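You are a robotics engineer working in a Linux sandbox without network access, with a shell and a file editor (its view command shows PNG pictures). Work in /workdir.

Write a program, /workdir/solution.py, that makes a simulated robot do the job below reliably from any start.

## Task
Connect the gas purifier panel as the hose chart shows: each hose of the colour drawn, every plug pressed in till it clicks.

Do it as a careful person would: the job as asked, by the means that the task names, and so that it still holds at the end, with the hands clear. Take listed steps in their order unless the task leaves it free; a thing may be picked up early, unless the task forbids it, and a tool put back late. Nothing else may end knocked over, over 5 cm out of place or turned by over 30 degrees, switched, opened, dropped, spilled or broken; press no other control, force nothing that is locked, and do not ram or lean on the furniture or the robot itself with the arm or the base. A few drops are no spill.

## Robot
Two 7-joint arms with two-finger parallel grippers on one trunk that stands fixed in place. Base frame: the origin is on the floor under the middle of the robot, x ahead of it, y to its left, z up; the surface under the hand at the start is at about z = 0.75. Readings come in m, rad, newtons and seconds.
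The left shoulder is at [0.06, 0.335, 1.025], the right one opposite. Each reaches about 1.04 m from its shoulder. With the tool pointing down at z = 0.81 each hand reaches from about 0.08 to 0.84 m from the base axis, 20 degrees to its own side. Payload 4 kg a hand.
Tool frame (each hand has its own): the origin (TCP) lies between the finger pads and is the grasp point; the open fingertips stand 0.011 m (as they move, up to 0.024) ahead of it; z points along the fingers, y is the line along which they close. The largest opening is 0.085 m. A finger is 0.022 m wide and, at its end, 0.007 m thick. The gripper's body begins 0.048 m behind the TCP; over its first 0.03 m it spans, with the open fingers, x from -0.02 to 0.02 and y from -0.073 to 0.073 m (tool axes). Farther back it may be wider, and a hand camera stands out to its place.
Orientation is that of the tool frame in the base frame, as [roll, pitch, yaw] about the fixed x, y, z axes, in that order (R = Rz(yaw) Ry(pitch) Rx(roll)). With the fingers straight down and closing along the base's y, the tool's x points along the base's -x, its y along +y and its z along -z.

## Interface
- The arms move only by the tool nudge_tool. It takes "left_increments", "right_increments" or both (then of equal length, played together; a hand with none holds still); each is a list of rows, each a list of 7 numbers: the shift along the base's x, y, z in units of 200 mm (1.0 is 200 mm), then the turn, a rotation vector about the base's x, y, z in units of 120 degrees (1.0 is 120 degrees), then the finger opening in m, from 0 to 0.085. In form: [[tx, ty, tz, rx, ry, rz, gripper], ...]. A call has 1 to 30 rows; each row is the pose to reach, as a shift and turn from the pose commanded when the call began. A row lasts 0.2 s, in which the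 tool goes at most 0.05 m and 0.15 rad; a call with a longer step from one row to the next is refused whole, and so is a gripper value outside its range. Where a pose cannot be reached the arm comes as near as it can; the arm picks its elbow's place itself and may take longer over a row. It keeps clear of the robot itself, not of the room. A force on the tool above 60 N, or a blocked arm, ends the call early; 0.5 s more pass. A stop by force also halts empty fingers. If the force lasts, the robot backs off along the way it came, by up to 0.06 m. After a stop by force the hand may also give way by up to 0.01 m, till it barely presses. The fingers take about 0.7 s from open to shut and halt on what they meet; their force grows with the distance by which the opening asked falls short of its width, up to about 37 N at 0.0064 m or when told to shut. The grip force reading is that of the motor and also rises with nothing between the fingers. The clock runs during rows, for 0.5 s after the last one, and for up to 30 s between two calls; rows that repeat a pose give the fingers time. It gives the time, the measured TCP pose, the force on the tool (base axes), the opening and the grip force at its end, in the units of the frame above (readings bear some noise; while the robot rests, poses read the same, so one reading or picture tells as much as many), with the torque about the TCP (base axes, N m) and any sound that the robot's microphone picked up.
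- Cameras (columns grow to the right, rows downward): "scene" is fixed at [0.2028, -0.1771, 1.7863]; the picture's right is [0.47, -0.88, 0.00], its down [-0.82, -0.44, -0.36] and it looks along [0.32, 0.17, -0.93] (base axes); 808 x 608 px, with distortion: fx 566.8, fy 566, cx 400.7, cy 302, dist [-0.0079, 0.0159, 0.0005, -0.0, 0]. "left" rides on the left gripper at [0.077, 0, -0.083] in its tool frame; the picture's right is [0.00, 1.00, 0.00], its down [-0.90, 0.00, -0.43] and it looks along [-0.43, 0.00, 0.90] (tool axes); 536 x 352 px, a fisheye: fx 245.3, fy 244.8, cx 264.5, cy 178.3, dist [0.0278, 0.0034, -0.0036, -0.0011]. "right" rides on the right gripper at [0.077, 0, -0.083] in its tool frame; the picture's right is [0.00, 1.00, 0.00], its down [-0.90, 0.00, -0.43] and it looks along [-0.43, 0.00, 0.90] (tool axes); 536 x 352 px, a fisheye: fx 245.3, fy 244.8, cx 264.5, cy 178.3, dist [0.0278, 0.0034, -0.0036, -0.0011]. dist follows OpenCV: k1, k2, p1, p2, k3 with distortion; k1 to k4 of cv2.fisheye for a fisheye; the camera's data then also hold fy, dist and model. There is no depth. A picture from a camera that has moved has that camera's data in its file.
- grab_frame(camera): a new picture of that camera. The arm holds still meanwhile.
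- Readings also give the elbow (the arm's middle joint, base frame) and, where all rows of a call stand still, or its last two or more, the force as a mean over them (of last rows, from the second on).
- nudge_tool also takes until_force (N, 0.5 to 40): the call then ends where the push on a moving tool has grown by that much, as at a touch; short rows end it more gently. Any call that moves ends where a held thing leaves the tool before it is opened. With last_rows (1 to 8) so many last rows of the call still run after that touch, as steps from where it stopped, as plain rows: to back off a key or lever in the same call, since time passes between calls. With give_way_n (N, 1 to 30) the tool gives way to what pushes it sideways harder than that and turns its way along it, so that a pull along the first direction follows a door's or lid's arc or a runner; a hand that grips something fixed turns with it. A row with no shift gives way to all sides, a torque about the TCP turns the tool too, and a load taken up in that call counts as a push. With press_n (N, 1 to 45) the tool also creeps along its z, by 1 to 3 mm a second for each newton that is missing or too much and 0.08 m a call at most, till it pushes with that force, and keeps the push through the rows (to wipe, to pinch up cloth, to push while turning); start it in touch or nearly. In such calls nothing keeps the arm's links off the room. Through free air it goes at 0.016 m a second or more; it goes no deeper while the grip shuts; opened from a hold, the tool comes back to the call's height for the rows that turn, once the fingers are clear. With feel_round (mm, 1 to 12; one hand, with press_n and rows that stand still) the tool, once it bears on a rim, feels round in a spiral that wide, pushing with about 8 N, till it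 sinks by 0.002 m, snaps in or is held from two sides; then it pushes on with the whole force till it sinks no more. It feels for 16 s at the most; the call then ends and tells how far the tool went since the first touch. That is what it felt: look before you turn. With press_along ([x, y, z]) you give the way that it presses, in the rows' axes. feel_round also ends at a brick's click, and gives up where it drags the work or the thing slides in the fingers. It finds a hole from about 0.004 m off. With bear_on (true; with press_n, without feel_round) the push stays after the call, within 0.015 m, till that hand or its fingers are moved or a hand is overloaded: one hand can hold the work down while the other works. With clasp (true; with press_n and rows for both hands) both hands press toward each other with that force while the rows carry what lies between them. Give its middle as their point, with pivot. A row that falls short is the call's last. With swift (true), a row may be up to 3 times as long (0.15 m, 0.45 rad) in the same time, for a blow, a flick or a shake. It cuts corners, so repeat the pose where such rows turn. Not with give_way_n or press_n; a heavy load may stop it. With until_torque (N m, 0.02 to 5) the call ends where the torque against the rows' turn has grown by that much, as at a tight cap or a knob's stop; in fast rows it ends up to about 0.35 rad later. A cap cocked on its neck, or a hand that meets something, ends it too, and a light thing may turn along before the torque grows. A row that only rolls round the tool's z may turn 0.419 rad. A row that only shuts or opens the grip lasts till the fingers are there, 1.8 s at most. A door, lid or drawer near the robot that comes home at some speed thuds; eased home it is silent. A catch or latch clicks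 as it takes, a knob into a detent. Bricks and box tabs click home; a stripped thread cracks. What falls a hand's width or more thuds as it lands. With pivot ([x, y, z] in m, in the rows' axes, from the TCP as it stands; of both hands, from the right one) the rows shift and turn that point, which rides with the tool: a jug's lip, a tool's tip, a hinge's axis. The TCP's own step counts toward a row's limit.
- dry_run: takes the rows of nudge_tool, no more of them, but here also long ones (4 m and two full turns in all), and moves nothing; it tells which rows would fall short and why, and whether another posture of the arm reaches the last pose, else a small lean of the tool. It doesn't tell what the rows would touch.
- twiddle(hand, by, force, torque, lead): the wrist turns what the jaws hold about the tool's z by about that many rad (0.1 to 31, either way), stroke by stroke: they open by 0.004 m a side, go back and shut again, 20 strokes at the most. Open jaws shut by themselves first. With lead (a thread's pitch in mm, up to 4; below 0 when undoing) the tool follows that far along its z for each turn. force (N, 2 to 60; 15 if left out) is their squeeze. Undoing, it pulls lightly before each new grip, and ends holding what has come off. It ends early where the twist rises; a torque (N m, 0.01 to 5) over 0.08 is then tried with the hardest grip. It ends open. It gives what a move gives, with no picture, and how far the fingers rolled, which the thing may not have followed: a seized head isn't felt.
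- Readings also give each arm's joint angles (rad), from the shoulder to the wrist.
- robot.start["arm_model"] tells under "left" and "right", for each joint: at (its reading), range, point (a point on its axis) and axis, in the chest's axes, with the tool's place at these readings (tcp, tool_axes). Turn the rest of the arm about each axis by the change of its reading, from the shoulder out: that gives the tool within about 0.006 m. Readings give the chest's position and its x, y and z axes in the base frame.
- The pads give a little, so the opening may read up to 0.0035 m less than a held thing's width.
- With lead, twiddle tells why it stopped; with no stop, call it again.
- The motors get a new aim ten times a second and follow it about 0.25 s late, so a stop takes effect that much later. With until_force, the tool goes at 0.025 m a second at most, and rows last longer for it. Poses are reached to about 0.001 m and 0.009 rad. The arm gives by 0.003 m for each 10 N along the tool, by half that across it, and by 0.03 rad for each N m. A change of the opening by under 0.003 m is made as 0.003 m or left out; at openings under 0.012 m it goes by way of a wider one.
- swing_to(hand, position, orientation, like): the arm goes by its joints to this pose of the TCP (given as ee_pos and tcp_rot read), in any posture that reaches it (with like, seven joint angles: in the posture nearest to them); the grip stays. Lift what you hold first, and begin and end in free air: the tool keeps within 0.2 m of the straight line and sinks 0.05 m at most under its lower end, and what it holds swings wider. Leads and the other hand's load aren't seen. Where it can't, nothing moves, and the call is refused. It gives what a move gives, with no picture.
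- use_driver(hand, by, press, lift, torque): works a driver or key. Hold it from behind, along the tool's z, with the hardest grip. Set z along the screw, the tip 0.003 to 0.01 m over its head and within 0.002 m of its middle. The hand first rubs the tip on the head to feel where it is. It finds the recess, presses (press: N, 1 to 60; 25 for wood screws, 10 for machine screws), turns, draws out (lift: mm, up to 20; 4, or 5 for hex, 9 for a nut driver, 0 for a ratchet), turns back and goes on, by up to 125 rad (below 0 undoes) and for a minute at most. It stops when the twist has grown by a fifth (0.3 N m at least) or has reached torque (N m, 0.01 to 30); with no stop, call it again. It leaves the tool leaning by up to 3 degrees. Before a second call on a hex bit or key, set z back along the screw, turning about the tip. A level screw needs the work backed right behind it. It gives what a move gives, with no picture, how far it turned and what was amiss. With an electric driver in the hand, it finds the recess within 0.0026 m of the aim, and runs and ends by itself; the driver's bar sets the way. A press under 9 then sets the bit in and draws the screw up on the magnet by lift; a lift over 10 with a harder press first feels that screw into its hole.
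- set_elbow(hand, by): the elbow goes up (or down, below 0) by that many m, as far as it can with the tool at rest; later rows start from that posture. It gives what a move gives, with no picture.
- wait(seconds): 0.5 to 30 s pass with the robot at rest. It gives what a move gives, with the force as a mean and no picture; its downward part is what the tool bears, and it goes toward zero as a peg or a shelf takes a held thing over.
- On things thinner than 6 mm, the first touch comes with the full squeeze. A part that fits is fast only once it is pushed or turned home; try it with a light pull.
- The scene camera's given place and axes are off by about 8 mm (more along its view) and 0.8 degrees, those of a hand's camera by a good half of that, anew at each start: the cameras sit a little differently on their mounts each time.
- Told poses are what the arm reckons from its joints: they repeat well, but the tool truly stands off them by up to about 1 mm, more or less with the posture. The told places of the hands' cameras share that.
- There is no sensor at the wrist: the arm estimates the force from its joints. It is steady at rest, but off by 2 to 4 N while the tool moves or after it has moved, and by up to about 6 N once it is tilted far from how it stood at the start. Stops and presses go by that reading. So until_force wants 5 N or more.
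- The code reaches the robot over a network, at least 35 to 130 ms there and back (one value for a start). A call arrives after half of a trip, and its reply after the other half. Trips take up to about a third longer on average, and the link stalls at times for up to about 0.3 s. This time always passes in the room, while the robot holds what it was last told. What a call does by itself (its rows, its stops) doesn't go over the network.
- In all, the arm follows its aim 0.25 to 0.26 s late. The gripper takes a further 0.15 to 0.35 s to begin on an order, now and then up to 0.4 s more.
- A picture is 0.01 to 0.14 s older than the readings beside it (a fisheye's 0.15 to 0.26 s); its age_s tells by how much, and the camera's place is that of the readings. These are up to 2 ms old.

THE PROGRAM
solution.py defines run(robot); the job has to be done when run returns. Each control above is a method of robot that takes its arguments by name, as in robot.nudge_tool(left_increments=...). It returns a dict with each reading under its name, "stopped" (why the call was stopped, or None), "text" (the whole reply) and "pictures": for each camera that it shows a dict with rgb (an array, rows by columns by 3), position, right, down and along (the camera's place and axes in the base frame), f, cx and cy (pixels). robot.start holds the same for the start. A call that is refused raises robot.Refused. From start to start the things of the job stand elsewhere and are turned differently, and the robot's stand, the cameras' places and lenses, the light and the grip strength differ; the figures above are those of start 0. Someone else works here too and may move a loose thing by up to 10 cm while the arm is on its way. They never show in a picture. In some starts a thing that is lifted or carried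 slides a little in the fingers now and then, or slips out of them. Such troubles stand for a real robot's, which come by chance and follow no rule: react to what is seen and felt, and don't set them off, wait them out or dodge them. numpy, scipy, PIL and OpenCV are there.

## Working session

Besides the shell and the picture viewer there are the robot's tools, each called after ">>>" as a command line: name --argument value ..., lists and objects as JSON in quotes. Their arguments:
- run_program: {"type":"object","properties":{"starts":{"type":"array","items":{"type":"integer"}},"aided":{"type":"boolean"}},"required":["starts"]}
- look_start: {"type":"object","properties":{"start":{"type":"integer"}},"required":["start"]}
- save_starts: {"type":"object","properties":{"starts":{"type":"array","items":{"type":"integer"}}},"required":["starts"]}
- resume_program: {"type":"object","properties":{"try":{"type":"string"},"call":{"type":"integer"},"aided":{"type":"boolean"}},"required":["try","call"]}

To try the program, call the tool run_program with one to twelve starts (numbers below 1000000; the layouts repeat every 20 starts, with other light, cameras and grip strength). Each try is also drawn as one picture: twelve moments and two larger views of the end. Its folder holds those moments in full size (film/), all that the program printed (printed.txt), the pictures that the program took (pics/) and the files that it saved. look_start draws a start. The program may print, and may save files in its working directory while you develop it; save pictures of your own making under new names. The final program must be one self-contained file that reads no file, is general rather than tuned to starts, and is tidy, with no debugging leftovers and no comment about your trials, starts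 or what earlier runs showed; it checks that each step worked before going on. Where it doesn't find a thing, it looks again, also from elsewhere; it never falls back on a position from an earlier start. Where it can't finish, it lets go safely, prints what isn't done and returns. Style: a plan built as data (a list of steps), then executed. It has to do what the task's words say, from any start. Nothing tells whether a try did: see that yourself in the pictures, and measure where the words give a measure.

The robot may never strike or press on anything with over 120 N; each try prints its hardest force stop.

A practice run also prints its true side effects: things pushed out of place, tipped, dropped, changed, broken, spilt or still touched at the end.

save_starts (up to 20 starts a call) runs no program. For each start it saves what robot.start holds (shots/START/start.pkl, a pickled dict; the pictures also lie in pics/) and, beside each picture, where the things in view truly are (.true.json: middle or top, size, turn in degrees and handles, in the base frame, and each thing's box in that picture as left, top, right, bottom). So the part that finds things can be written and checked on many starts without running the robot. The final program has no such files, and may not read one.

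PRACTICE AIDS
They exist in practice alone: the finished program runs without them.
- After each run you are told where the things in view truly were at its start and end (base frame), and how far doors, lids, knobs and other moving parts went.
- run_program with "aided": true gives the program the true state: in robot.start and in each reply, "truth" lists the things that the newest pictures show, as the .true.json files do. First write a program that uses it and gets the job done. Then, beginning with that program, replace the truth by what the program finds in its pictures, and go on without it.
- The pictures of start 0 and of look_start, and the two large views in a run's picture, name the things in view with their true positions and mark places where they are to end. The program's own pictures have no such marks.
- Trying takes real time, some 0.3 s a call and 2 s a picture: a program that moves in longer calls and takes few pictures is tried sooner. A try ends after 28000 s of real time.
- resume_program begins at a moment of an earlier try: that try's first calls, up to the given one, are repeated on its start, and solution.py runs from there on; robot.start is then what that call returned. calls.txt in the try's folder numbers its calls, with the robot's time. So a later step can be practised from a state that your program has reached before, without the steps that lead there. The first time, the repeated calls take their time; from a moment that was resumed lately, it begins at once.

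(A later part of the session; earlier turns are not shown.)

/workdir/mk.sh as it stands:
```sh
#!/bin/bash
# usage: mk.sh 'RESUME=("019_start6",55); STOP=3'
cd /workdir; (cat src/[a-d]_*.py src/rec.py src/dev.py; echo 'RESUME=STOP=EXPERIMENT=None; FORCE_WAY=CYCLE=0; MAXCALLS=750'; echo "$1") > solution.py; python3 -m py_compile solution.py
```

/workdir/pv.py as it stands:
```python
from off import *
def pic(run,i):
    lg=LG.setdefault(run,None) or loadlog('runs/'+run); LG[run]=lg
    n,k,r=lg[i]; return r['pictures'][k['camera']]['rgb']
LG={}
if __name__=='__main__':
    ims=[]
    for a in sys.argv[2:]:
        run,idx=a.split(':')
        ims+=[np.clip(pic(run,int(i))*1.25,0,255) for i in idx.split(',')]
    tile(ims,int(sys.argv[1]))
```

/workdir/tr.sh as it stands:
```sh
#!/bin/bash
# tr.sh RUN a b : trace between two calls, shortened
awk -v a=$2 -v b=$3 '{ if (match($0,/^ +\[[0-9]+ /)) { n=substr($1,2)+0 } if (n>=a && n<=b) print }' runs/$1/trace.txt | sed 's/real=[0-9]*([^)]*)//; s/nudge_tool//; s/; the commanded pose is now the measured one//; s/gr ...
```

>>> resume_program --try "030_start74" --call 459 --aided true

```text
start 74: the program ran to its end; ended at 858 s after 75 calls; force stops 0; side effects: none; picture: runs/032_start74/film.png
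truly, at the start (base frame, m): brown gas hose middle [0.608, 0.283, 0.753]; brown hose plug middle [0.523, 0.27, 0.757], turned -68.0 degrees; brown hose plug middle [0.538, 0.233, 0.757], turned -68.0 degrees; brown gas hose middle [0.59, -0.312, 0.753]; brown hose plug middle [0.509, -0.283, 0.757], turned -96.0 degrees; brown hose plug middle [0.505, -0.323, 0.757], turned -96.0 degrees; brown gas hose middle [0.82, -0.313, 0.753]; brown hose plug middle [0.742, -0.278, 0.757], turned -101.0 degrees; brown hose plug middle [0.735, -0.317, 0.757], turned -101.0 degrees; red gas hose middle [0.447, 0.355, 0.753]; red hose plug middle [0.362, 0.335, 0.757], turned -58.0 degrees; red hose plug middle [0.383, 0.301, 0.757], turned -58.0 degrees; red gas hose middle [0.776, -0.188, 0.753]; red hose plug middle [0.708, -0.132, 0.757], turned -96.0 degrees; red hose plug middle [0.703, -0.172, 0.757], turned -97.0 degrees; blue gas hose middle [0.786, 0.293, 0.753]
truly, at the end (base frame, m): brown gas hose middle [0.627, 0.003, 0.844]; brown hose plug middle [0.623, 0.092, 0.801], turned 179.0 degrees; brown hose plug middle [0.57, -0.063, 0.801], turned -34.0 degrees; brown gas hose middle [0.591, 0.125, 0.881]; brown hose plug middle [0.571, 0.093, 0.801], turned -34.0 degrees; brown hose plug middle [0.612, 0.165, 0.801], turned 180.0 degrees; brown gas hose middle [0.578, -0.099, 0.833]; brown hose plug middle [0.61, -0.135, 0.801], turned 7.0 degrees; brown hose plug middle [0.622, -0.063, 0.801], turned -142.0 degrees; red gas hose middle [0.447, 0.355, 0.753]; red hose plug middle [0.362, 0.335, 0.757], turned -58.0 degrees; red hose plug middle [0.383, 0.301, 0.757], turned -58.0 degrees; red gas hose middle [0.776, -0.188, 0.753]; red hose plug middle [0.708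, -0.132, 0.757], turned -96.0 degrees; red hose plug middle [0.703, -0.172, 0.757], turned -97.0 degrees; blue gas hose middle [0.473, 0.132, 0.851]
open ['HYDROGEN', 'CARBON IN', 'CARBON OUT', 'FUEL'] real 219
```

```bash
cd /workdir && cat > tc.sh <<'E'
#!/bin/bash
./tr.sh $1 $2 $3 400 | grep -v "wait t=\|## still" | sed 's/== checkpoint \([0-9]*\) step [0-9]* \({[^}]*}\).*/c\1 \2/; s/the force on the tool changed by as much.*/FORCE/' | awk '/pic (left|right)/{printf "%s%s ", $1, substr($3,1,1); next} {print}' | cut -c1-${4:-190}
E
chmod +x tc.sh; ./tc.sh 032_start74 0 52; python3 pv.py 3 032_start74:5,14,17,20,22,35
```

```text
==== step 10 connect ['blue', 'DUST OUT', 'FLAME']
c459 {'left': 'along', 'right': None}
[1  t=739.3  l:[0.413, 0.056, 1.2] w=0.0143 F=[1.5, 1.1, -0.8] r:[0.56, -0.027, 1.035] w=0.05 F=[1.1, -1.9, -0.2]  ]
[3r [5r [6l ## hanging0 [0.396, 0.008, 1.003] tilt 130.5 [0.86, 0.95]   108 0.0
## roll left -0.1 -2.6
[7  t=749.5  l:[0.412, 0.055, 1.2] w=0.0143 F=[1.3, 1.6, -0.3]  ]
[8  t=752.3  l:[0.384, -0.012, 1.182] w=0.0143 F=[-0.5, -0.4, -0.4] r:[0.56, -0.027, 1.035] w=0.05 F=[1.4, -2.9, -2.6]  ]
[10r [12r [13l ## hanging0 [0.433, -0.011, 0.967] tilt 122.8 [0.88, 0.88]   -84 2.3
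[14  t=762.4  l:[0.39, 0.036, 1.201] w=0.0143 F=[0.4, 0.6, -0.7] r:[0.56, -0.027, 1.034] w=0.05 F=[-0.9, -1.5, -0.5]  ]
[16r [18r [19l ## hanging0 [0.432, 0.004, 0.992] tilt 126.8 [1.0, 1.0]   -129 1.7
[20  t=771.7  r:[0.352, -0.095, 1.01] w=0.05 F=[1.9, -1.7, -0.3]  ]
[21  t=773.1  r:[0.399, -0.037, 1.011] w=0.05 F=[-0.3, -4.2, 0.0]  ]
[22r ## hanging2 [0.432, 0.005, 0.991] tilt 125.8 [1.0, 1.0, 1.0]  
[23  t=774.9  r:[0.427, -0.001, 1.009] w=0.05 F=[-0.8, -1.6, 0.3]  ]
[24r [25l ## between [0.431, 0.004, 0.992] tilt 125.3 [1.0, 0.62]   [0.6, 0.2, -0.9]
[26  t=776.7  r:[0.427, -0.001, 1.009] w=0.0147 F=[-0.7, -1.3, 0.1]  ]
## held [0.432, 0.004, 0.991] tilt 125.7 None inhand [2.0, 0.0, 19.4] 153.8 
[27  t=780.4  l:[0.43, 0.111, 1.042] w=0.0143 F=[-0.1, 0.1, 0.0] r:[0.429, -0.11, 1.103] w=0.0147 F=[0.8, -1.4, -1.5]  ]
[28  t=787.0  l:[0.43, 0.134, 1.036] w=0.0143 F=[-1.3, -2.1, -0.7] r:[0.43, -0.133, 1.11] w=0.0147 F=[1.2, -2.2, -0.7]  ]
[29  t=791.1  l:[0.43, 0.144, 1.032] w=0.0143 F=[-0.7, -1.7, 0.7] r:[0.43, -0.144, 1.114] w=0.0147 F=[2.5, 1.8, -0.7] ["stopped in row 18 (right hand): FORCE
## taut [-0.7, -1.7, 0.7] [2.5, 1.8, -0.7] 0.29004181167378895
[30  t=791.9  l:[0.431, 0.111, 1.043] w=0.0143 F=[0.2, 1.2, -1.7] r:[0.429, -0.111, 1.102] w=0.0147 F=[1.3, -2.7, -1.2]  ]
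[31  t=799.2  l:[0.412, 0.055, 1.199] w=0.0143 F=[0.9, 1.7, -2.0] r:[0.43, -0.083, 1.045] w=0.0147 F=[1.4, -2.4, 0.4]  ]
[32  t=800.5  r:[0.43, -0.083, 1.045] w=0.0504 F=[1.3, 0.4, 1.2]  ]
[33  t=801.5  r:[0.42, -0.153, 1.065] w=0.0504 F=[2.6, 0.4, 0.9]  ]
c492 {'left': 'along', 'right': None}
## untwist right [-1.115, 1.145, -1.977, 2.096, -2.393, -0.737, 0.311]
[34  t=803.7  r:[0.44, -0.204, 1.02] w=0.0504 F=[-0.9, -2.2, -0.4]  ]
[35  t=806.7  l:[0.413, 0.056, 1.2] w=0.0143 F=[0.4, 0.4, -1.5] r:[0.561, -0.028, 1.035] w=0.0504 F=[2.2, -3.5, -1.8]  ]
[37r [39r [40l ## hanging [0.416, 0.004, 0.963] tilt 19.4 [1.0, 1.0]  
[41  t=816.0  r:[0.39, -0.113, 1.02] w=0.0504 F=[-0.9, -3.9, -0.5]  ]
[42  t=817.4  r:[0.404, -0.043, 0.996] w=0.0504 F=[0.5, -0.8, 0.9]  ]
[43r ## hanging2 [0.418, 0.002, 0.964] tilt 16.9 [0.95, 0.9, 0.93]  
[44  t=819.3  r:[0.421, -0.01, 0.981] w=0.0504 F=[1.1, -1.3, -0.4]  ]
[45r [46l ## between [0.417, 0.004, 0.964] tilt 16.7 [0.98, 0.76]   [-0.4, 0.7, 1.7]
[47  t=821.1  r:[0.421, -0.01, 0.981] w=0.0143 F=[0.1, -1.3, -1.1]  ]
## held [0.418, 0.003, 0.964] tilt 16.8 None inhand [1.2, 0.0, 21.3] 41.6 
[48r ## slide [0.418, 0.003, 0.964] tilt 16.8 None inhand [1.2, 0.0, 21.3] 41.6  slide 1.4 far 4.6 match 0.95
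[49  t=822.3  l:[0.43, 0.128, 1.155] w=0.0143 F=[0.6, 0.8, -0.4] r:[0.43, -0.032, 1.025] w=0.0143 F=[0.3, -0.3, -1.9]  ]
c508 {'left': 'along', 'right': 'along'}
[50  t=825.2  l:[0.509, -0.063, 0.942] w=0.0143 F=[0.4, 1.2, -0.7] r:[0.518, -0.223, 0.959] w=0.0143 F=[-0.5, -1.5, -0.7]  ]
[51l [52  t=827.0  l:[0.508, -0.062, 0.846] w=0.0143 F=[0.4, 1.1, -0.5] r:[0.518, -0.223, 0.879] w=0.0143 F=[0.0, -1.8, -1.4]  ]Traceback (most recent call last):
  File "/workdir/pv.py", line 10, in <module>
    ims+=[np.clip(pic(run,int(i))*1.25,0,255) for i in idx.split(',')]
                  ~~~^^^^^^^^^^^^
  File "/workdir/pv.py", line 4, in pic
    n,k,r=lg[i]; return r['pictures'][k['camera']]['rgb']
                                      ~^^^^^^^^^^
KeyError: 'camera'
```

```bash
cd /workdir && ./mk.sh 'MAXCALLS=1000'
```

```text
(no output)
```

>>> run_program --starts '[74,79,59,34,45,94,99,39,63,67]' --aided true

```text
start 74: the program ran to its end; ended at 1022 s after 647 calls; force stops 0; side effects: none; picture: runs/033_start74/film.png
truly, at the start (base frame, m): brown gas hose middle [0.608, 0.283, 0.753]; brown hose plug middle [0.523, 0.27, 0.757], turned -68.0 degrees; brown hose plug middle [0.538, 0.233, 0.757], turned -68.0 degrees; brown gas hose middle [0.59, -0.312, 0.753]; brown hose plug middle [0.509, -0.283, 0.757], turned -96.0 degrees; brown hose plug middle [0.505, -0.323, 0.757], turned -96.0 degrees; brown gas hose middle [0.82, -0.313, 0.753]; brown hose plug middle [0.742, -0.278, 0.757], turned -101.0 degrees; brown hose plug middle [0.735, -0.317, 0.757], turned -101.0 degrees; red gas hose middle [0.447, 0.355, 0.753]; red hose plug middle [0.362, 0.335, 0.757], turned -58.0 degrees; red hose plug middle [0.383, 0.301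, 0.757], turned -58.0 degrees; red gas hose middle [0.776, -0.188, 0.753]; red hose plug middle [0.708, -0.132, 0.757], turned -96.0 degrees; red hose plug middle [0.703, -0.172, 0.757], turned -97.0 degrees; blue gas hose middle [0.786, 0.293, 0.753]
truly, at the end (base frame, m): brown gas hose middle [0.607, -0.02, 0.841]; brown hose plug middle [0.614, 0.077, 0.801], turned 155.0 degrees; brown hose plug middle [0.548, -0.073, 0.801], turned -44.0 degrees; brown gas hose middle [0.553, 0.126, 0.855]; brown hose plug middle [0.562, 0.083, 0.801], turned -48.0 degrees; brown hose plug middle [0.609, 0.151, 0.801], turned 167.0 degrees; brown gas hose middle [0.544, -0.1, 0.842]; brown hose plug middle [0.58, -0.148, 0.802], turned -3.0 degrees; brown hose plug middle [0.598, -0.077, 0.802], turned -88.0 degrees; red gas hose middle [0.491, 0.142, 0.874]; red hose plug middle [0.458, 0.093, 0.801], turned -50.0 degrees; red hose plug middle [0.543, 0.157, 0.801], turned 133.0 degrees; red gas hose middle [0.505, -0.082, 0.848]; red hose plug middle [0.444, -0.063, 0.801], turned -137.0 degrees; red hose plug middle [0.514, -0.142, 0.801], turned 28.0 degrees; blue gas hose middle [0.528, 0.132, 0.839]
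OXYGEN OUT to CARRIER: the brown plug gave way to the hand
OXYGEN OUT to CARRIER: the brown plug gave way to the hand
OXYGEN OUT to CARRIER: the brown plug has shifted in the fingers
DUST OUT to FLAME: a hand did not get to its place (out of reach)
DUST OUT to FLAME: a hand did not get to its place (out of reach)
DUST OUT to FLAME: a hand did not get to its place (out of reach)
DUST OUT to FLAME: a hand did not get to its place (out of reach)
DUST OUT to FLAME: a hand did not get to its place (out of reach)
DUST OUT to FLAME: a hand did not get to its place (out of reach)
DUST OUT to FLAME: a hand did not get to its place (out of reach)
DUST OUT to FLAME: a hand did not get to its place (out of reach)
DUST OUT to FLAME: a hand did not get to its place (out of reach)
DUST OUT to FLAME: a hand did not get to its place (out of reach)
DUST OUT to FLAME: a hand did not get to its place (out of reach)
DUST OUT to FLAME: the blue plug gave way to the hand
HYDROGEN to CARBON IN: the red plug gave way to the hand
open [] real 1554

start 79: the program crashed; ended at 1674 s after 1014 calls; force stops 0; side effects: none; picture: runs/033_start79/film.png
truly, at the start (base frame, m): brown gas hose middle [0.501, 0.241, 0.753]; brown hose plug middle [0.424, 0.277, 0.757], turned -102.0 degrees; brown hose plug middle [0.416, 0.238, 0.757], turned -102.0 degrees; brown gas hose middle [0.471, -0.167, 0.753]; brown hose plug middle [0.412, -0.104, 0.757], turned -124.0 degrees; brown hose plug middle [0.39, -0.137, 0.757], turned -124.0 degrees; brown gas hose middle [0.855, -0.253, 0.755]; brown hose plug middle [0.773, -0.228, 0.758], turned -93.0 degrees; brown hose plug middle [0.771, -0.268, 0.757], turned -94.0 degrees; red gas hose middle [0.695, 0.379, 0.753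]; red hose plug middle [0.615, 0.411, 0.757], turned -99.0 degrees; red hose plug middle [0.61, 0.371, 0.757], turned -99.0 degrees; red gas hose middle [0.78, -0.225, 0.753]; red hose plug middle [0.698, -0.203, 0.757], turned -91.0 degrees; red hose plug middle [0.697, -0.243, 0.757], turned -91.0 degrees; blue gas hose middle [0.81, 0.344, 0.753]
truly, at the end (base frame, m): brown gas hose middle [0.652, 0.166, 0.831]; brown hose plug middle [0.629, 0.21, 0.801], turned 160.0 degrees; brown hose plug middle [0.596, 0.136, 0.801], turned -61.0 degrees; brown gas hose middle [0.634, 0.056, 0.823]; brown hose plug middle [0.609, -0.02, 0.801], turned -148.0 degrees; brown hose plug middle [0.648, 0.139, 0.801], turned -71.0 degrees; brown gas hose middle [0.698, -0.04, 0.835]; brown hose plug middle [0.661, -0.016, 0.801], turned -102.0 degrees; brown hose plug middle [0.655, -0.089, 0.801], turned 31.0 degrees; red gas hose middle [0.516, 0.179, 0.875]; red hose plug middle [0.492, 0.126, 0.801], turned -39.0 degrees; red hose plug middle [0.564, 0.205, 0.801], turned 155.0 degrees; red gas hose middle [0.57, -0.027, 0.837]; red hose plug middle [0.506, -0.029, 0.801], turned -100.0 degrees; red hose plug middle [0.589, -0.094, 0.801], turned 64.0 degrees; blue gas hose middle [0.525, 0.166, 0.88]
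OXYGEN OUT to CARRIER: a hand did not get to its place (out of reach)
OXYGEN IN to MOISTURE OUT: a plug slipped out of the fingers
OXYGEN IN to MOISTURE OUT: the brown plug gave way to the hand
OXYGEN IN to MOISTURE OUT: the brown plug gave way to the hand
OXYGEN IN to MOISTURE OUT: the brown plug does not hang as it seemed to
AIR to DUST IN: the blue plug gave way to the hand
AIR to DUST IN: the blue plug gave way to the hand
AIR to DUST IN: the blue plug gave way to the hand
DUST OUT to FLAME: a hand did not get to its place (out of reach)
DUST OUT to FLAME: a hand did not get to its place (out of reach)
DUST OUT to FLAME: a hand did not get to its place (out of reach)
DUST OUT to FLAME: a hand did not get to its place (out of reach)
DUST OUT to FLAME: a hand did not get to its place (out of reach)
DUST OUT to FLAME: a hand did not get to its place (out of reach)
DUST OUT to FLAME: a hand did not get to its place (out of reach)
DUST OUT to FLAME: a hand did not get to its place (out of reach)
DUST OUT to FLAME: a hand did not get to its place (out of reach)
DUST OUT to FLAME: a hand did not get to its place (out of reach)
DUST OUT to FLAME: a hand did not get to its place (out of reach)
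DUST OUT to FLAME: a hand did not get to its place (out of reach)
DUST OUT to FLAME: a hand did not get to its place (out of reach)
DUST OUT to FLAME: a hand did not get to its place (out of reach)
DUST OUT to FLAME: a hand did not get to its place (out of reach)
DUST OUT to FLAME: a hand did not get to its place (out of reach)
DUST OUT to FLAME: a hand did not get to its place (out of reach)
DUST OUT to FLAME: a hand did not get to its place (out of reach)
DUST OUT to FLAME: a hand did not get to its place (out of reach)
DUST OUT to FLAME: a hand did not get to its place (out of reach)
HYDROGEN to CARBON IN: the red plug gave way to the hand
DUST OUT to FLAME: a hand did not get to its place (out of reach)
DUST OUT to FLAME: a hand did not get to its place (out of reach)
DUST OUT to FLAME: a hand did not get to its place (out of reach)
DUST OUT to FLAME: a hand did not get to its place (out of reach)
DUST OUT to FLAME: a hand did not get to its place (out of reach)
DUST OUT to FLAME: a hand did not get to its place (out of reach)
DUST OUT to FLAME: a hand did not get to its place (out of reach)
DUST OUT to FLAME: a hand did not get to its place (out of reach)
DUST OUT to FLAME: a hand did not get to its place (out of reach)
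too many calls

start 59: the program ran to its end; ended at 1187 s after 759 calls; force stops 0; side effects: none; picture: runs/033_start59/film.png
truly, at the start (base frame, m): brown gas hose middle [0.501, 0.24, 0.753]; brown hose plug middle [0.424, 0.277, 0.757], turned -102.0 degrees; brown hose plug middle [0.416, 0.238, 0.757], turned -102.0 degrees; brown gas hose middle [0.47, -0.167, 0.753]; brown hose plug middle [0.412, -0.104, 0.757], turned -124.0 degrees; brown hose plug middle [0.39, -0.138, 0.757], turned -124.0 degrees; brown gas hose middle [0.855, -0.253, 0.755]; brown hose plug middle [0.773, -0.228, 0.758], turned -93.0 degrees; brown hose plug middle [0.771, -0.269, 0.757], turned -94.0 degrees; red gas hose middle [0.695, 0.378, 0.753]; red hose plug middle [0.616, 0.41, 0.757], turned -99.0 degrees; red hose plug middle [0.61, 0.371, 0.757], turned -99.0 degrees; red gas hose middle [0.78, -0.225, 0.753]; red hose plug middle [0.697, -0.203, 0.757], turned -91.0 degrees; red hose plug middle [0.697, -0.243, 0.757], turned -92.0 degrees; blue gas hose middle [0.81, 0.343, 0.753]
truly, at the end (base frame, m): brown gas hose middle [0.581, 0.08, 0.832]; brown hose plug middle [0.532, 0.163, 0.801], turned -149.0 degrees; brown hose plug middle [0.555, 0.0, 0.801], turned 17.0 degrees; brown gas hose middle [0.467, 0.177, 0.876]; brown hose plug middle [0.485, 0.14, 0.801], turned -17.0 degrees; brown hose plug middle [0.489, 0.222, 0.801], turned 161.0 degrees; brown gas hose middle [0.645, 0.015, 0.834]; brown hose plug middle [0.601, 0.024, 0.801], turned -82.0 degrees; brown hose plug middle [0.623, -0.046, 0.801], turned 54.0 degrees; red gas hose middle [0.37, 0.13, 0.825]; red hose plug middle [0.372, 0.038, 0.761], turned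 -91.0 degrees; red hose plug middle [0.43, 0.192, 0.802], turned 173.0 degrees; red gas hose middle [0.52, -0.023, 0.837]; red hose plug middle [0.462, -0.046, 0.801], turned -78.0 degrees; red hose plug middle [0.564, -0.076, 0.801], turned 78.0 degrees; blue gas hose middle [0.446, 0.188, 0.851]
each)
AIR to DUST IN: a hand did not get to its place (out of reach)
DUST OUT to FLAME: the blue plug is no longer where it was
DUST OUT to FLAME: the blue plug gave way to the hand
HYDROGEN to CARBON IN: the red plug gave way to the hand
HYDROGEN to CARBON IN: a hand did not get to its place (out of reach)
AIR to DUST IN: a hand did not get to its place (stopped in row 6 (right hand): the force on the tool changed by as much as was asked; the commanded pose now lies on the row's line, as far along as the tool got)
AIR to DUST IN: a hand did not get to its place (stopped in row 6 (right hand): the force on the tool changed by as much as was asked; the commanded pose now lies on the row's line, as far along as the tool got)
AIR to DUST IN: a hand did not get to its place (stopped in row 6 (right hand): the force on the tool changed by as much as was asked; the commanded pose now lies on the row's line, as far along as the tool got)
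AIR to DUST IN: a hand did not get to its place (stopped in row 6 (right hand): the force on the tool changed by as much as was asked; the commanded pose now lies on the row's line, as far along as the tool got)
AIR to DUST IN: a hand did not get to its place (stopped in row 6 (right hand): the force on the tool changed by as much as was asked; the commanded pose now lies on the row's line, as far along as the tool got)
AIR to DUST IN: a hand did not get to its place (stopped in row 6 (right hand): the force on the tool changed by as much as was asked; the commanded pose now lies on the row's line, as far along as the tool got)
AIR to DUST IN: a hand did not get to its place (stopped in row 6 (right hand): the force on the tool changed by as much as was asked; the commanded pose now lies on the row's line, as far along as the tool got)
AIR to DUST IN: a hand did not get to its place (stopped in row 6 (right hand): the force on the tool changed by as much as was asked; the commanded pose now lies on the row's line, as far along as the tool got)
AIR to DUST IN: a hand did not get to its place (stopped in row 6 (right hand): the force on the tool changed by as much as was asked; the commanded pose now lies on the row's line, as far along as the tool got)
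AIR to DUST IN: a hand did not get to its place (stopped in row 6 (right hand): the force on the tool changed by as much as was asked; the commanded pose now lies on the row's line, as far along as the tool got)
the plug has come out of CARBON IN
open ['AIR', 'CARBON IN'] real 1717

start 34: the program ran to its end; ended at 1360 s after 840 calls; force stops 0; side effects: none; picture: runs/033_start34/film.png
truly, at the start (base frame, m): brown gas hose middle [0.608, 0.283, 0.753]; brown hose plug middle [0.523, 0.27, 0.757], turned -68.0 degrees; brown hose plug middle [0.538, 0.233, 0.757], turned -68.0 degrees; brown gas hose middle [0.59, -0.312, 0.753]; brown hose plug middle [0.509, -0.283, 0.757], turned -96.0 degrees; brown hose plug middle [0.505, -0.323, 0.757], turned -96.0 degrees; brown gas hose middle [0.82, -0.313, 0.753]; brown hose plug middle [0.742, -0.278, 0.757], turned -101.0 degrees; brown hose plug middle [0.735, -0.317, 0.757], turned -101.0 degrees; red gas hose middle [0.447, 0.355, 0.753]; red hose plug middle [0.362, 0.335, 0.757], turned -58.0 degrees; red hose plug middle [0.383, 0.301, 0.757], turned -58.0 degrees; red gas hose middle [0.776, -0.188, 0.753]; red hose plug middle [0.708, -0.132, 0.757], turned -96.0 degrees; red hose plug middle [0.703, -0.172, 0.757], turned -97.0 degrees; blue gas hose middle [0.786, 0.293, 0.753]
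truly, at the end (base frame, m): brown gas hose middle [0.558, 0.152, 0.825]; brown hose plug middle [0.571, 0.093, 0.802], turned -27.0 degrees; brown hose plug middle [0.611, 0.165, 0.801], turned -177.0 degrees; brown gas hose middle [0.581, 0.019, 0.866]; brown hose plug middle [0.57, -0.063, 0.801], turned -3.0 degrees; brown hose plug middle [0.623, 0.093, 0.801], turned 169.0 degrees; brown gas hose middle [0.579, -0.103, 0.831]; brown hose plug middle [0.609, -0.135, 0.801], turned -7.0 degrees; brown hose plug middle [0.622, -0.063, 0.801], turned -139.0 degrees; red gas hose middle [0.498, 0.145, 0.875]; red hose plug middle [0.467, 0.094, 0.801], turned -41.0 degrees; red hose plug middle [0.546, 0.165, 0.801], turned 137.0 degrees; red gas hose middle [0.523, -0.075, 0.821]; red hose plug middle [0.466, -0.062, 0.801], turned -127.0 degrees; red hose plug middle [0.543, -0.135, 0.801], turned 32.0 degrees; blue gas hose middle [0.536, 0.13, 0.833]
HELIUM to MOISTURE IN: the brown plug gave way to the hand
DUST OUT to FLAME: a hand did not get to its place (out of reach)
DUST OUT to FLAME: a hand did not get to its place (out of reach)
DUST OUT to FLAME: a hand did not get to its place (out of reach)
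DUST OUT to FLAME: a hand did not get to its place (out of reach)
DUST OUT to FLAME: a hand did not get to its place (out of reach)
DUST OUT to FLAME: a hand did not get to its place (out of reach)
DUST OUT to FLAME: a hand did not get to its place (out of reach)
DUST OUT to FLAME: a hand did not get to its place (out of reach)
DUST OUT to FLAME: a hand did not get to its place (out of reach)
DUST OUT to FLAME: a hand did not get to its place (out of reach)
DUST OUT to FLAME: a hand did not get to its place (out of reach)
DUST OUT to FLAME: a hand did not get to its place (out of reach)
DUST OUT to FLAME: a hand did not get to its place (out of reach)
DUST OUT to FLAME: a hand did not get to its place (out of reach)
DUST OUT to FLAME: a hand did not get to its place (out of reach)
DUST OUT to FLAME: a hand did not get to its place (out of reach)
DUST OUT to FLAME: a hand did not get to its place (out of reach)
DUST OUT to FLAME: a hand did not get to its place (out of reach)
DUST OUT to FLAME: a hand did not get to its place (out of reach)
DUST OUT to FLAME: a hand did not get to its place (out of reach)
DUST OUT to FLAME: no blue plug is to be seen hanging
DUST OUT to FLAME: the blue plug gave way to the hand
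DUST OUT to FLAME: the blue plug gave way to the hand
open [] real 1944

start 45: the program ran to its end; ended at 780 s after 511 calls; force stops 0; side effects: none; picture: runs/033_start45/film.png
truly, at the start (base frame, m): brown gas hose middle [0.464, 0.126, 0.753]; brown hose plug middle [0.386, 0.162, 0.757], turned -101.0 degrees; brown hose plug middle [0.378, 0.123, 0.757], turned -102.0 degrees; brown gas hose middle [0.64, -0.291, 0.753]; brown hose plug middle [0.563, -0.253, 0.757], turned -102.0 degrees; brown hose plug middle [0.554, -0.293, 0.757], turned -103.0 degrees; brown gas hose middle [0.789, -0.285, 0.753]; brown hose plug middle [0.705, -0.267, 0.757], turned -89.0 degrees; brown hose plug middle [0.706, -0.307, 0.757], turned -89.0 degrees; red gas hose middle [0.656, 0.286, 0.753]; red hose plug middle [0.598, 0.349, 0.757], turned -124.0 degrees; red hose plug middle [0.576, 0.315, 0.757], turned -124.0 degrees; red gas hose middle [0.768, -0.206, 0.753]; red hose plug middle [0.685, -0.188, 0.757], turned -88.0 degrees; red hose plug middle [0.686, -0.228, 0.757], turned -88.0 degrees; blue gas hose middle [0.771, 0.286, 0.753]
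truly, at the end (base frame, m): brown gas hose middle [0.663, 0.111, 0.849]; brown hose plug middle [0.651, 0.169, 0.801], turned 162.0 degrees; brown hose plug middle [0.604, 0.101, 0.801], turned -86.0 degrees; brown gas hose middle [0.609, 0.025, 0.866]; brown hose plug middle [0.589, -0.054, 0.801], turned 2.0 degrees; brown hose plug middle [0.656, 0.096, 0.801], turned 178.0 degrees; brown gas hose middle [0.594, -0.09, 0.839]; brown hose plug middle [0.622, -0.13, 0.801], turned -18.0 degrees; brown hose plug middle [0.641, -0.059, 0.801], turned -142.0 degrees; red gas hose middle [0.531, 0.161, 0.873]; red hose plug middle [0.501, 0.111, 0.801], turned -36.0 degrees; red hose plug middle [0.585, 0.175, 0.801], turned 145.0 degrees; red gas hose middle [0.548, -0.056, 0.853]; red hose plug middle [0.486, -0.045, 0.801], turned -106.0 degrees; red hose plug middle [0.557, -0.124, 0.801], turned 49.0 degrees; blue gas hose middle [0.569, 0.143, 0.823]
OXYGEN IN to MOISTURE OUT: the brown plug gave way to the hand
OXYGEN IN to MOISTURE OUT: the brown plug gave way to the hand
HYDROGEN to CARBON IN: the red plug gave way to the hand
open [] real 1208

start 94: the program ran to its end; ended at 1567 s after 919 calls; force stops 0; side effects: none; picture: runs/033_start94/film.png
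truly, at the start (base frame, m): brown gas hose middle [0.608, 0.283, 0.753]; brown hose plug middle [0.523, 0.27, 0.757], turned -68.0 degrees; brown hose plug middle [0.538, 0.233, 0.757], turned -68.0 degrees; brown gas hose middle [0.59, -0.312, 0.753]; brown hose plug middle [0.509, -0.283, 0.757], turned -96.0 degrees; brown hose plug middle [0.505, -0.323, 0.757], turned -96.0 degrees; brown gas hose middle [0.82, -0.313, 0.753]; brown hose plug middle [0.742, -0.278, 0.757], turned -101.0 degrees; brown hose plug middle [0.735, -0.317, 0.757], turned -101.0 degrees; red gas hose middle [0.447, 0.355, 0.753]; red hose plug middle [0.362, 0.335, 0.757], turned -58.0 degrees; red hose plug middle [0.383, 0.301, 0.757], turned -58.0 degrees; red gas hose middle [0.776, -0.188, 0.753]; red hose plug middle [0.708, -0.132, 0.757], turned -96.0 degrees; red hose plug middle [0.703, -0.172, 0.757], turned -97.0 degrees; blue gas hose middle [0.786, 0.293, 0.753]
truly, at the end (base frame, m): brown gas hose middle [0.561, 0.139, 0.826]; brown hose plug middle [0.571, 0.093, 0.801], turned -30.0 degrees; brown hose plug middle [0.611, 0.165, 0.801], turned -178.0 degrees; brown gas hose middle [0.58, 0.02, 0.865]; brown hose plug middle [0.57, -0.063, 0.801], turned -3.0 degrees; brown hose plug middle [0.623, 0.093, 0.801], turned 172.0 degrees; brown gas hose middle [0.577, -0.102, 0.831]; brown hose plug middle [0.609, -0.135, 0.801], turned -3.0 degrees; brown hose plug middle [0.622, -0.063, 0.801], turned -146.0 degrees; red gas hose middle [0.496, 0.139, 0.872]; red hose plug middle [0.467, 0.094, 0.801], turned -37.0 degrees; red hose plug middle [0.545, 0.165, 0.801], turned -156.0 degrees; red gas hose middle [0.525, -0.075, 0.821]; red hose plug middle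 [0.466, -0.062, 0.801], turned -130.0 degrees; red hose plug middle [0.543, -0.135, 0.801], turned 39.0 degrees; blue gas hose middle [0.536, 0.129, 0.835]
OXYGEN OUT to CARRIER: the brown plug gave way to the hand
OXYGEN IN to MOISTURE OUT: the brown plug gave way to the hand
HELIUM to MOISTURE IN: the brown plug gave way to the hand
HELIUM to MOISTURE IN: the brown plug gave way to the hand
DUST OUT to FLAME: no blue plug is to be seen hanging
DUST OUT to FLAME: a hand did not get to its place (out of reach)
DUST OUT to FLAME: a hand did not get to its place (out of reach)
DUST OUT to FLAME: a hand did not get to its place (out of reach)
DUST OUT to FLAME: a hand did not get to its place (out of reach)
DUST OUT to FLAME: a hand did not get to its place (out of reach)
DUST OUT to FLAME: a hand did not get to its place (out of reach)
DUST OUT to FLAME: a hand did not get to its place (out of reach)
DUST OUT to FLAME: a hand did not get to its place (out of reach)
DUST OUT to FLAME: a hand did not get to its place (out of reach)
DUST OUT to FLAME: a hand did not get to its place (out of reach)
DUST OUT to FLAME: no blue plug is to be seen hanging
DUST OUT to FLAME: no blue plug is to be seen hanging
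DUST OUT to FLAME: a hand did not get to its place (out of reach)
DUST OUT to FLAME: a hand did not get to its place (out of reach)
DUST OUT to FLAME: a hand did not get to its place (out of reach)
DUST OUT to FLAME: a hand did not get to its place (out of reach)
DUST OUT to FLAME: a hand did not get to its place (out of reach)
DUST OUT to FLAME: a hand did not get to its place (out of reach)
DUST OUT to FLAME: a hand did not get to its place (out of reach)
HYDROGEN to CARBON IN: the red plug gave way to the hand
HYDROGEN to CARBON IN: the red plug gave way to the hand
DUST OUT to FLAME: no blue plug is to be seen hanging
DUST OUT to FLAME: the blue plug is no longer where it was
open [] real 2149

start 99: the program ran to its end; ended at 866 s after 553 calls; force stops 0; side effects: none; picture: runs/033_start99/film.png
truly, at the start (base frame, m): brown gas hose middle [0.501, 0.241, 0.753]; brown hose plug middle [0.424, 0.277, 0.757], turned -102.0 degrees; brown hose plug middle [0.416, 0.238, 0.757], turned -102.0 degrees; brown gas hose middle [0.471, -0.167, 0.753]; brown hose plug middle [0.412, -0.104, 0.757], turned -124.0 degrees; brown hose plug middle [0.39, -0.137, 0.757], turned -124.0 degrees; brown gas hose middle [0.855, -0.253, 0.755]; brown hose plug middle [0.773, -0.228, 0.758], turned -93.0 degrees; brown hose plug middle [0.771, -0.268, 0.757], turned -94.0 degrees; red gas hose middle [0.695, 0.379, 0.753]; red hose plug middle [0.615, 0.411, 0.757], turned -99.0 degrees; red hose plug middle [0.61, 0.371, 0.757], turned -99.0 degrees; red gas hose middle [0.78, -0.225, 0.753]; red hose plug middle [0.698, -0.203, 0.757], turned -91.0 degrees; red hose plug middle [0.697, -0.243, 0.757], turned -91.0 degrees; blue gas hose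 middle [0.81, 0.344, 0.753]
truly, at the end (base frame, m): brown gas hose middle [0.657, 0.043, 0.836]; brown hose plug middle [0.645, 0.139, 0.801], turned 159.0 degrees; brown hose plug middle [0.608, -0.021, 0.801], turned -11.0 degrees; brown gas hose middle [0.604, 0.169, 0.88]; brown hose plug middle [0.594, 0.134, 0.801], turned -37.0 degrees; brown hose plug middle [0.627, 0.21, 0.801], turned 174.0 degrees; brown gas hose middle [0.698, -0.04, 0.836]; brown hose plug middle [0.66, -0.016, 0.801], turned -102.0 degrees; brown hose plug middle [0.655, -0.089, 0.801], turned 27.0 degrees; red gas hose middle [0.509, 0.181, 0.873]; red hose plug middle [0.49, 0.125, 0.801], turned -24.0 degrees; red hose plug middle [0.561, 0.204, 0.801], turned 153.0 degrees; red gas hose middle [0.569, -0.028, 0.842]; red hose plug middle [0.505, -0.03, 0.801], turned -99.0 degrees; red hose plug middle [0.589, -0.095, 0.801], turned 61.0 degrees; blue gas hose middle [0.509, 0.165, 0.88]
OXYGEN OUT to CARRIER: a hand did not get to its place (out of reach)
OXYGEN IN to MOISTURE OUT: the brown plug gave way to the hand
HELIUM to MOISTURE IN: the brown plug gave way to the hand
HELIUM to MOISTURE IN: the brown plug gave way to the hand
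DUST OUT to FLAME: the blue plug is no longer where it was
open [] real 1313

start 39: the program ran to its end; ended at 1399 s after 861 calls; force stops 0; side effects: none; picture: runs/033_start39/film.png
truly, at the start (base frame, m): brown gas hose middle [0.501, 0.241, 0.753]; brown hose plug middle [0.424, 0.277, 0.757], turned -102.0 degrees; brown hose plug middle [0.416, 0.238, 0.757], turned -102.0 degrees; brown gas hose middle [0.471, -0.167, 0.753]; brown hose plug middle [0.412, -0.104, 0.757], turned -124.0 degrees; brown hose plug middle [0.39, -0.137, 0.757], turned -124.0 degrees; brown gas hose middle [0.855, -0.253, 0.755]; brown hose plug middle [0.773, -0.228, 0.758], turned -93.0 degrees; brown hose plug middle [0.771, -0.268, 0.757], turned -94.0 degrees; red gas hose middle [0.695, 0.379, 0.753]; red hose plug middle [0.615, 0.411, 0.757], turned -99.0 degrees; red hose plug middle [0.61, 0.371, 0.757], turned -99.0 degrees; red gas hose middle [0.78, -0.225, 0.753]; red hose plug middle [0.698, -0.203, 0.757], turned -91.0 degrees; red hose plug middle [0.697, -0.243, 0.757], turned -91.0 degrees; blue gas hose middle [0.81, 0.344, 0.753]
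truly, at the end (base frame, m): brown gas hose middle [0.584, 0.07, 0.832]; brown hose plug middle [0.535, 0.154, 0.801], turned -157.0 degrees; brown hose plug middle [0.558, -0.009, 0.801], turned 18.0 degrees; brown gas hose middle [0.453, 0.17, 0.857]; brown hose plug middle [0.489, 0.131, 0.801], turned -14.0 degrees; brown hose plug middle [0.492, 0.214, 0.801], turned 173.0 degrees; brown gas hose middle [0.648, 0.005, 0.835]; brown hose plug middle [0.605, 0.015, 0.801], turned -87.0 degrees; brown hose plug middle [0.626, -0.055, 0.801], turned 52.0 degrees; red gas hose middle [0.381, 0.14, 0.864]; red hose plug middle [0.395, 0.084, 0.801], turned -4.0 degrees; red hose plug middle [0.433, 0.184, 0.801], turned 173.0 degrees; red gas hose middle [0.531, -0.044, 0.824]; red hose plug middle [0.465, -0.055, 0.801], turned -77.0 degrees; red hose plug middle [0.567, -0.085, 0.801], turned 82.0 degrees; blue gas hose middle [0.54, -0.065, 0.826]
 the row's line, as far along as the tool got)
AIR to DUST IN: a hand did not get to its place (stopped in row 6 (right hand): the force on the tool changed by as much as was asked; the commanded pose now lies on the row's line, as far along as the tool got)
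AIR to DUST IN: a hand did not get to its place (stopped in row 6 (right hand): the force on the tool changed by as much as was asked; the commanded pose now lies on the row's line, as far along as the tool got)
AIR to DUST IN: a hand did not get to its place (stopped in row 6 (right hand): the force on the tool changed by as much as was asked; the commanded pose now lies on the row's line, as far along as the tool got)
AIR to DUST IN: a hand did not get to its place (stopped in row 6 (right hand): the force on the tool changed by as much as was asked; the commanded pose now lies on the row's line, as far along as the tool got)
AIR to DUST IN: a hand did not get to its place (stopped in row 6 (right hand): the force on the tool changed by as much as was asked; the commanded pose now lies on the row's line, as far along as the tool got)
AIR to DUST IN: a hand did not get to its place (stopped in row 6 (right hand): the force on the tool changed by as much as was asked; the commanded pose now lies on the row's line, as far along as the tool got)
AIR to DUST IN: a hand did not get to its place (stopped in row 6 (right hand): the force on the tool changed by as much as was asked; the commanded pose now lies on the row's line, as far along as the tool got)
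AIR to DUST IN: a hand did not get to its place (stopped in row 6 (right hand): the force on the tool changed by as much as was asked; the commanded pose now lies on the row's line, as far along as the tool got)
DUST OUT to FLAME: the blue plug is no longer where it was
DUST OUT to FLAME: the blue plug gave way to the hand
the plug has come out of DUST IN
AIR to DUST IN: no blue plug lies free
AIR to DUST IN: the blue plug has shifted in the fingers
AIR to DUST IN: the blue plug has shifted in the fingers
AIR to DUST IN: the blue plug has shifted in the fingers
AIR to DUST IN: a hand did not get to its place (out of reach)
AIR to DUST IN: a hand did not get to its place (out of reach)
AIR to DUST IN: a hand did not get to its place (out of reach)
AIR to DUST IN: a hand did not get to its place (out of reach)
AIR to DUST IN: a hand did not get to its place (out of reach)
AIR to DUST IN: a hand did not get to its place (out of reach)
open ['AIR'] real 2034

start 63: the program ran to its end; ended at 791 s after 507 calls; force stops 0; side effects: none; picture: runs/033_start63/film.png
truly, at the start (base frame, m): brown gas hose middle [0.526, 0.02, 0.753]; brown hose plug middle [0.466, 0.08, 0.758], turned -122.0 degrees; brown hose plug middle [0.445, 0.047, 0.757], turned -122.0 degrees; brown gas hose middle [0.543, -0.324, 0.753]; brown hose plug middle [0.464, -0.356, 0.757], turned -54.0 degrees; brown hose plug middle [0.487, -0.389, 0.757], turned -54.0 degrees; brown gas hose middle [0.791, -0.391, 0.753]; brown hose plug middle [0.707, -0.376, 0.758], turned -86.0 degrees; brown hose plug middle [0.709, -0.416, 0.757], turned -87.0 degrees; red gas hose middle [0.627, 0.192, 0.753]; red hose plug middle [0.558, 0.243, 0.757], turned -113.0 degrees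; red hose plug middle [0.543, 0.207, 0.757], turned -114.0 degrees; red gas hose middle [0.815, -0.302, 0.753]; red hose plug middle [0.73, -0.291, 0.757], turned -81.0 degrees; red hose plug middle [0.735, -0.331, 0.757], turned -82.0 degrees; blue gas hose middle [0.789, 0.174, 0.753]
truly, at the end (base frame, m): brown gas hose middle [0.652, 0.046, 0.877]; brown hose plug middle [0.649, 0.004, 0.801], turned -19.0 degrees; brown hose plug middle [0.691, 0.075, 0.801], turned 174.0 degrees; brown gas hose middle [0.704, -0.08, 0.836]; brown hose plug middle [0.701, 0.003, 0.801], turned -146.0 degrees; brown hose plug middle [0.647, -0.152, 0.801], turned 19.0 degrees; brown gas hose middle [0.734, -0.18, 0.835]; brown hose plug middle [0.699, -0.153, 0.801], turned -106.0 degrees; brown hose plug middle [0.686, -0.225, 0.801], turned 21.0 degrees; red gas hose middle [0.571, 0.058, 0.873]; red hose plug middle [0.545, 0.005, 0.801], turned -31.0 degrees; red hose plug middle [0.624, 0.076, 0.801], turned 146.0 degrees; red gas hose middle [0.608, -0.156, 0.844]; red hose plug middle [0.543, -0.151, 0.801], turned -102.0 degrees; red hose plug middle [0.62, -0.224, 0.801], turned 48.0 degrees; blue gas hose middle [0.616, 0.044, 0.836]
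OXYGEN OUT to CARRIER: the brown plug hangs aslant
DUST OUT to FLAME: the blue plug hangs aslant
HYDROGEN to CARBON IN: the red plug gave way to the hand
open [] real 1240

start 67: the program ran to its end; ended at 884 s after 552 calls; force stops 0; side effects: none; picture: runs/033_start67/film.png
truly, at the start (base frame, m): brown gas hose middle [0.656, 0.189, 0.753]; brown hose plug middle [0.58, 0.228, 0.757], turned -104.0 degrees; brown hose plug middle [0.571, 0.19, 0.757], turned -104.0 degrees; brown gas hose middle [0.636, -0.373, 0.753]; brown hose plug middle [0.573, -0.315, 0.757], turned -119.0 degrees; brown hose plug middle [0.553, -0.35, 0.757], turned -119.0 degrees; brown gas hose middle [0.807, -0.386, 0.753]; brown hose plug middle [0.75, -0.322, 0.757], turned -125.0 degrees; brown hose plug middle [0.727, -0.355, 0.757], turned -125.0 degrees; red gas hose middle [0.532, 0.287, 0.753]; red hose plug middle [0.448, 0.299, 0.757], turned -85.0 degrees; red hose plug middle [0.451, 0.259, 0.757], turned -85.0 degrees; red gas hose middle [0.729, -0.186, 0.753]; red hose plug middle [0.673, -0.127, 0.757], turned -90.0 degrees; red hose plug middle [0.673, -0.167, 0.757], turned -90.0 degrees; blue gas hose middle [0.789, 0.25, 0.753]
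truly, at the end (base frame, m): brown gas hose middle [0.595, -0.042, 0.84]; brown hose plug middle [0.59, 0.049, 0.801], turned 157.0 degrees; brown hose plug middle [0.542, -0.108, 0.801], turned -33.0 degrees; brown gas hose middle [0.6, 0.076, 0.841]; brown hose plug middle [0.576, 0.121, 0.801], turned -143.0 degrees; brown hose plug middle [0.538, 0.048, 0.801], turned -25.0 degrees; brown gas hose middle [0.555, -0.144, 0.836]; brown hose plug middle [0.583, -0.179, 0.801], turned 0.0 degrees; brown hose plug middle [0.594, -0.107, 0.801], turned -148.0 degrees; red gas hose middle [0.468, -0.152, 0.878]; red hose plug middle [0.517, -0.181, 0.801], turned 45.0 degrees; red hose plug middle [0.438, -0.11, 0.801], turned -137.0 degrees; red gas hose middle [0.486, 0.049, 0.86]; red hose plug middle [0.51, 0.12, 0.801], turned -146.0 degrees; red hose plug middle [0.434, 0.046, 0.801], turned -109.0 degrees; blue gas hose middle [0.498, 0.085, 0.825]
OXYGEN IN to MOISTURE OUT: a hand did not get to its place (out of reach)
AIR to DUST IN: a hand did not get to its place (out of reach)
open [] real 1347
```

```bash
cd /workdir; wc -l src/*.py; ls; ls runs | tail -15
```

```text
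  293 src/a_base.py
  167 src/b_view.py
  203 src/c_plug.py
  677 src/d_job.py
   55 src/dev.py
   25 src/rec.py
 1420 total
__pycache__
betw.py
bt.py
bt2.py
cal6.pkl
cam.py
catches.py
e1.py
ed.py
ev.py
ex_shake.py
exp.py
fin.py
geo.py
kin.py
kin2.py
kink.py
lay.py
lib.py
mk.sh
mont.py
moved.py
names.py
off.py
pics
pl.py
post.py
presses.py
pv.py
pz.py
reach.py
runs
short.py
shots
slips.py
smoke.py
solution.py
src
src_v1
src_v2
src_v3
src_v4
src_v5
start0
stats.py
sw.py
t.py
t2.py
t_cord.py
t_cord2.py
t_follow.py
t_hang.py
t_hi.py
t_multi.py
t_point.py
t_refit.py
t_sign.py
t_sock.py
tab.py
tc.sh
tl.py
tr.sh
tri.py
v
zt.py
030_start77
030_start78
030_start79
031_start74
032_start74
033_start34
033_start39
033_start45
033_start59
033_start63
033_start67
033_start74
033_start79
033_start94
033_start99
```

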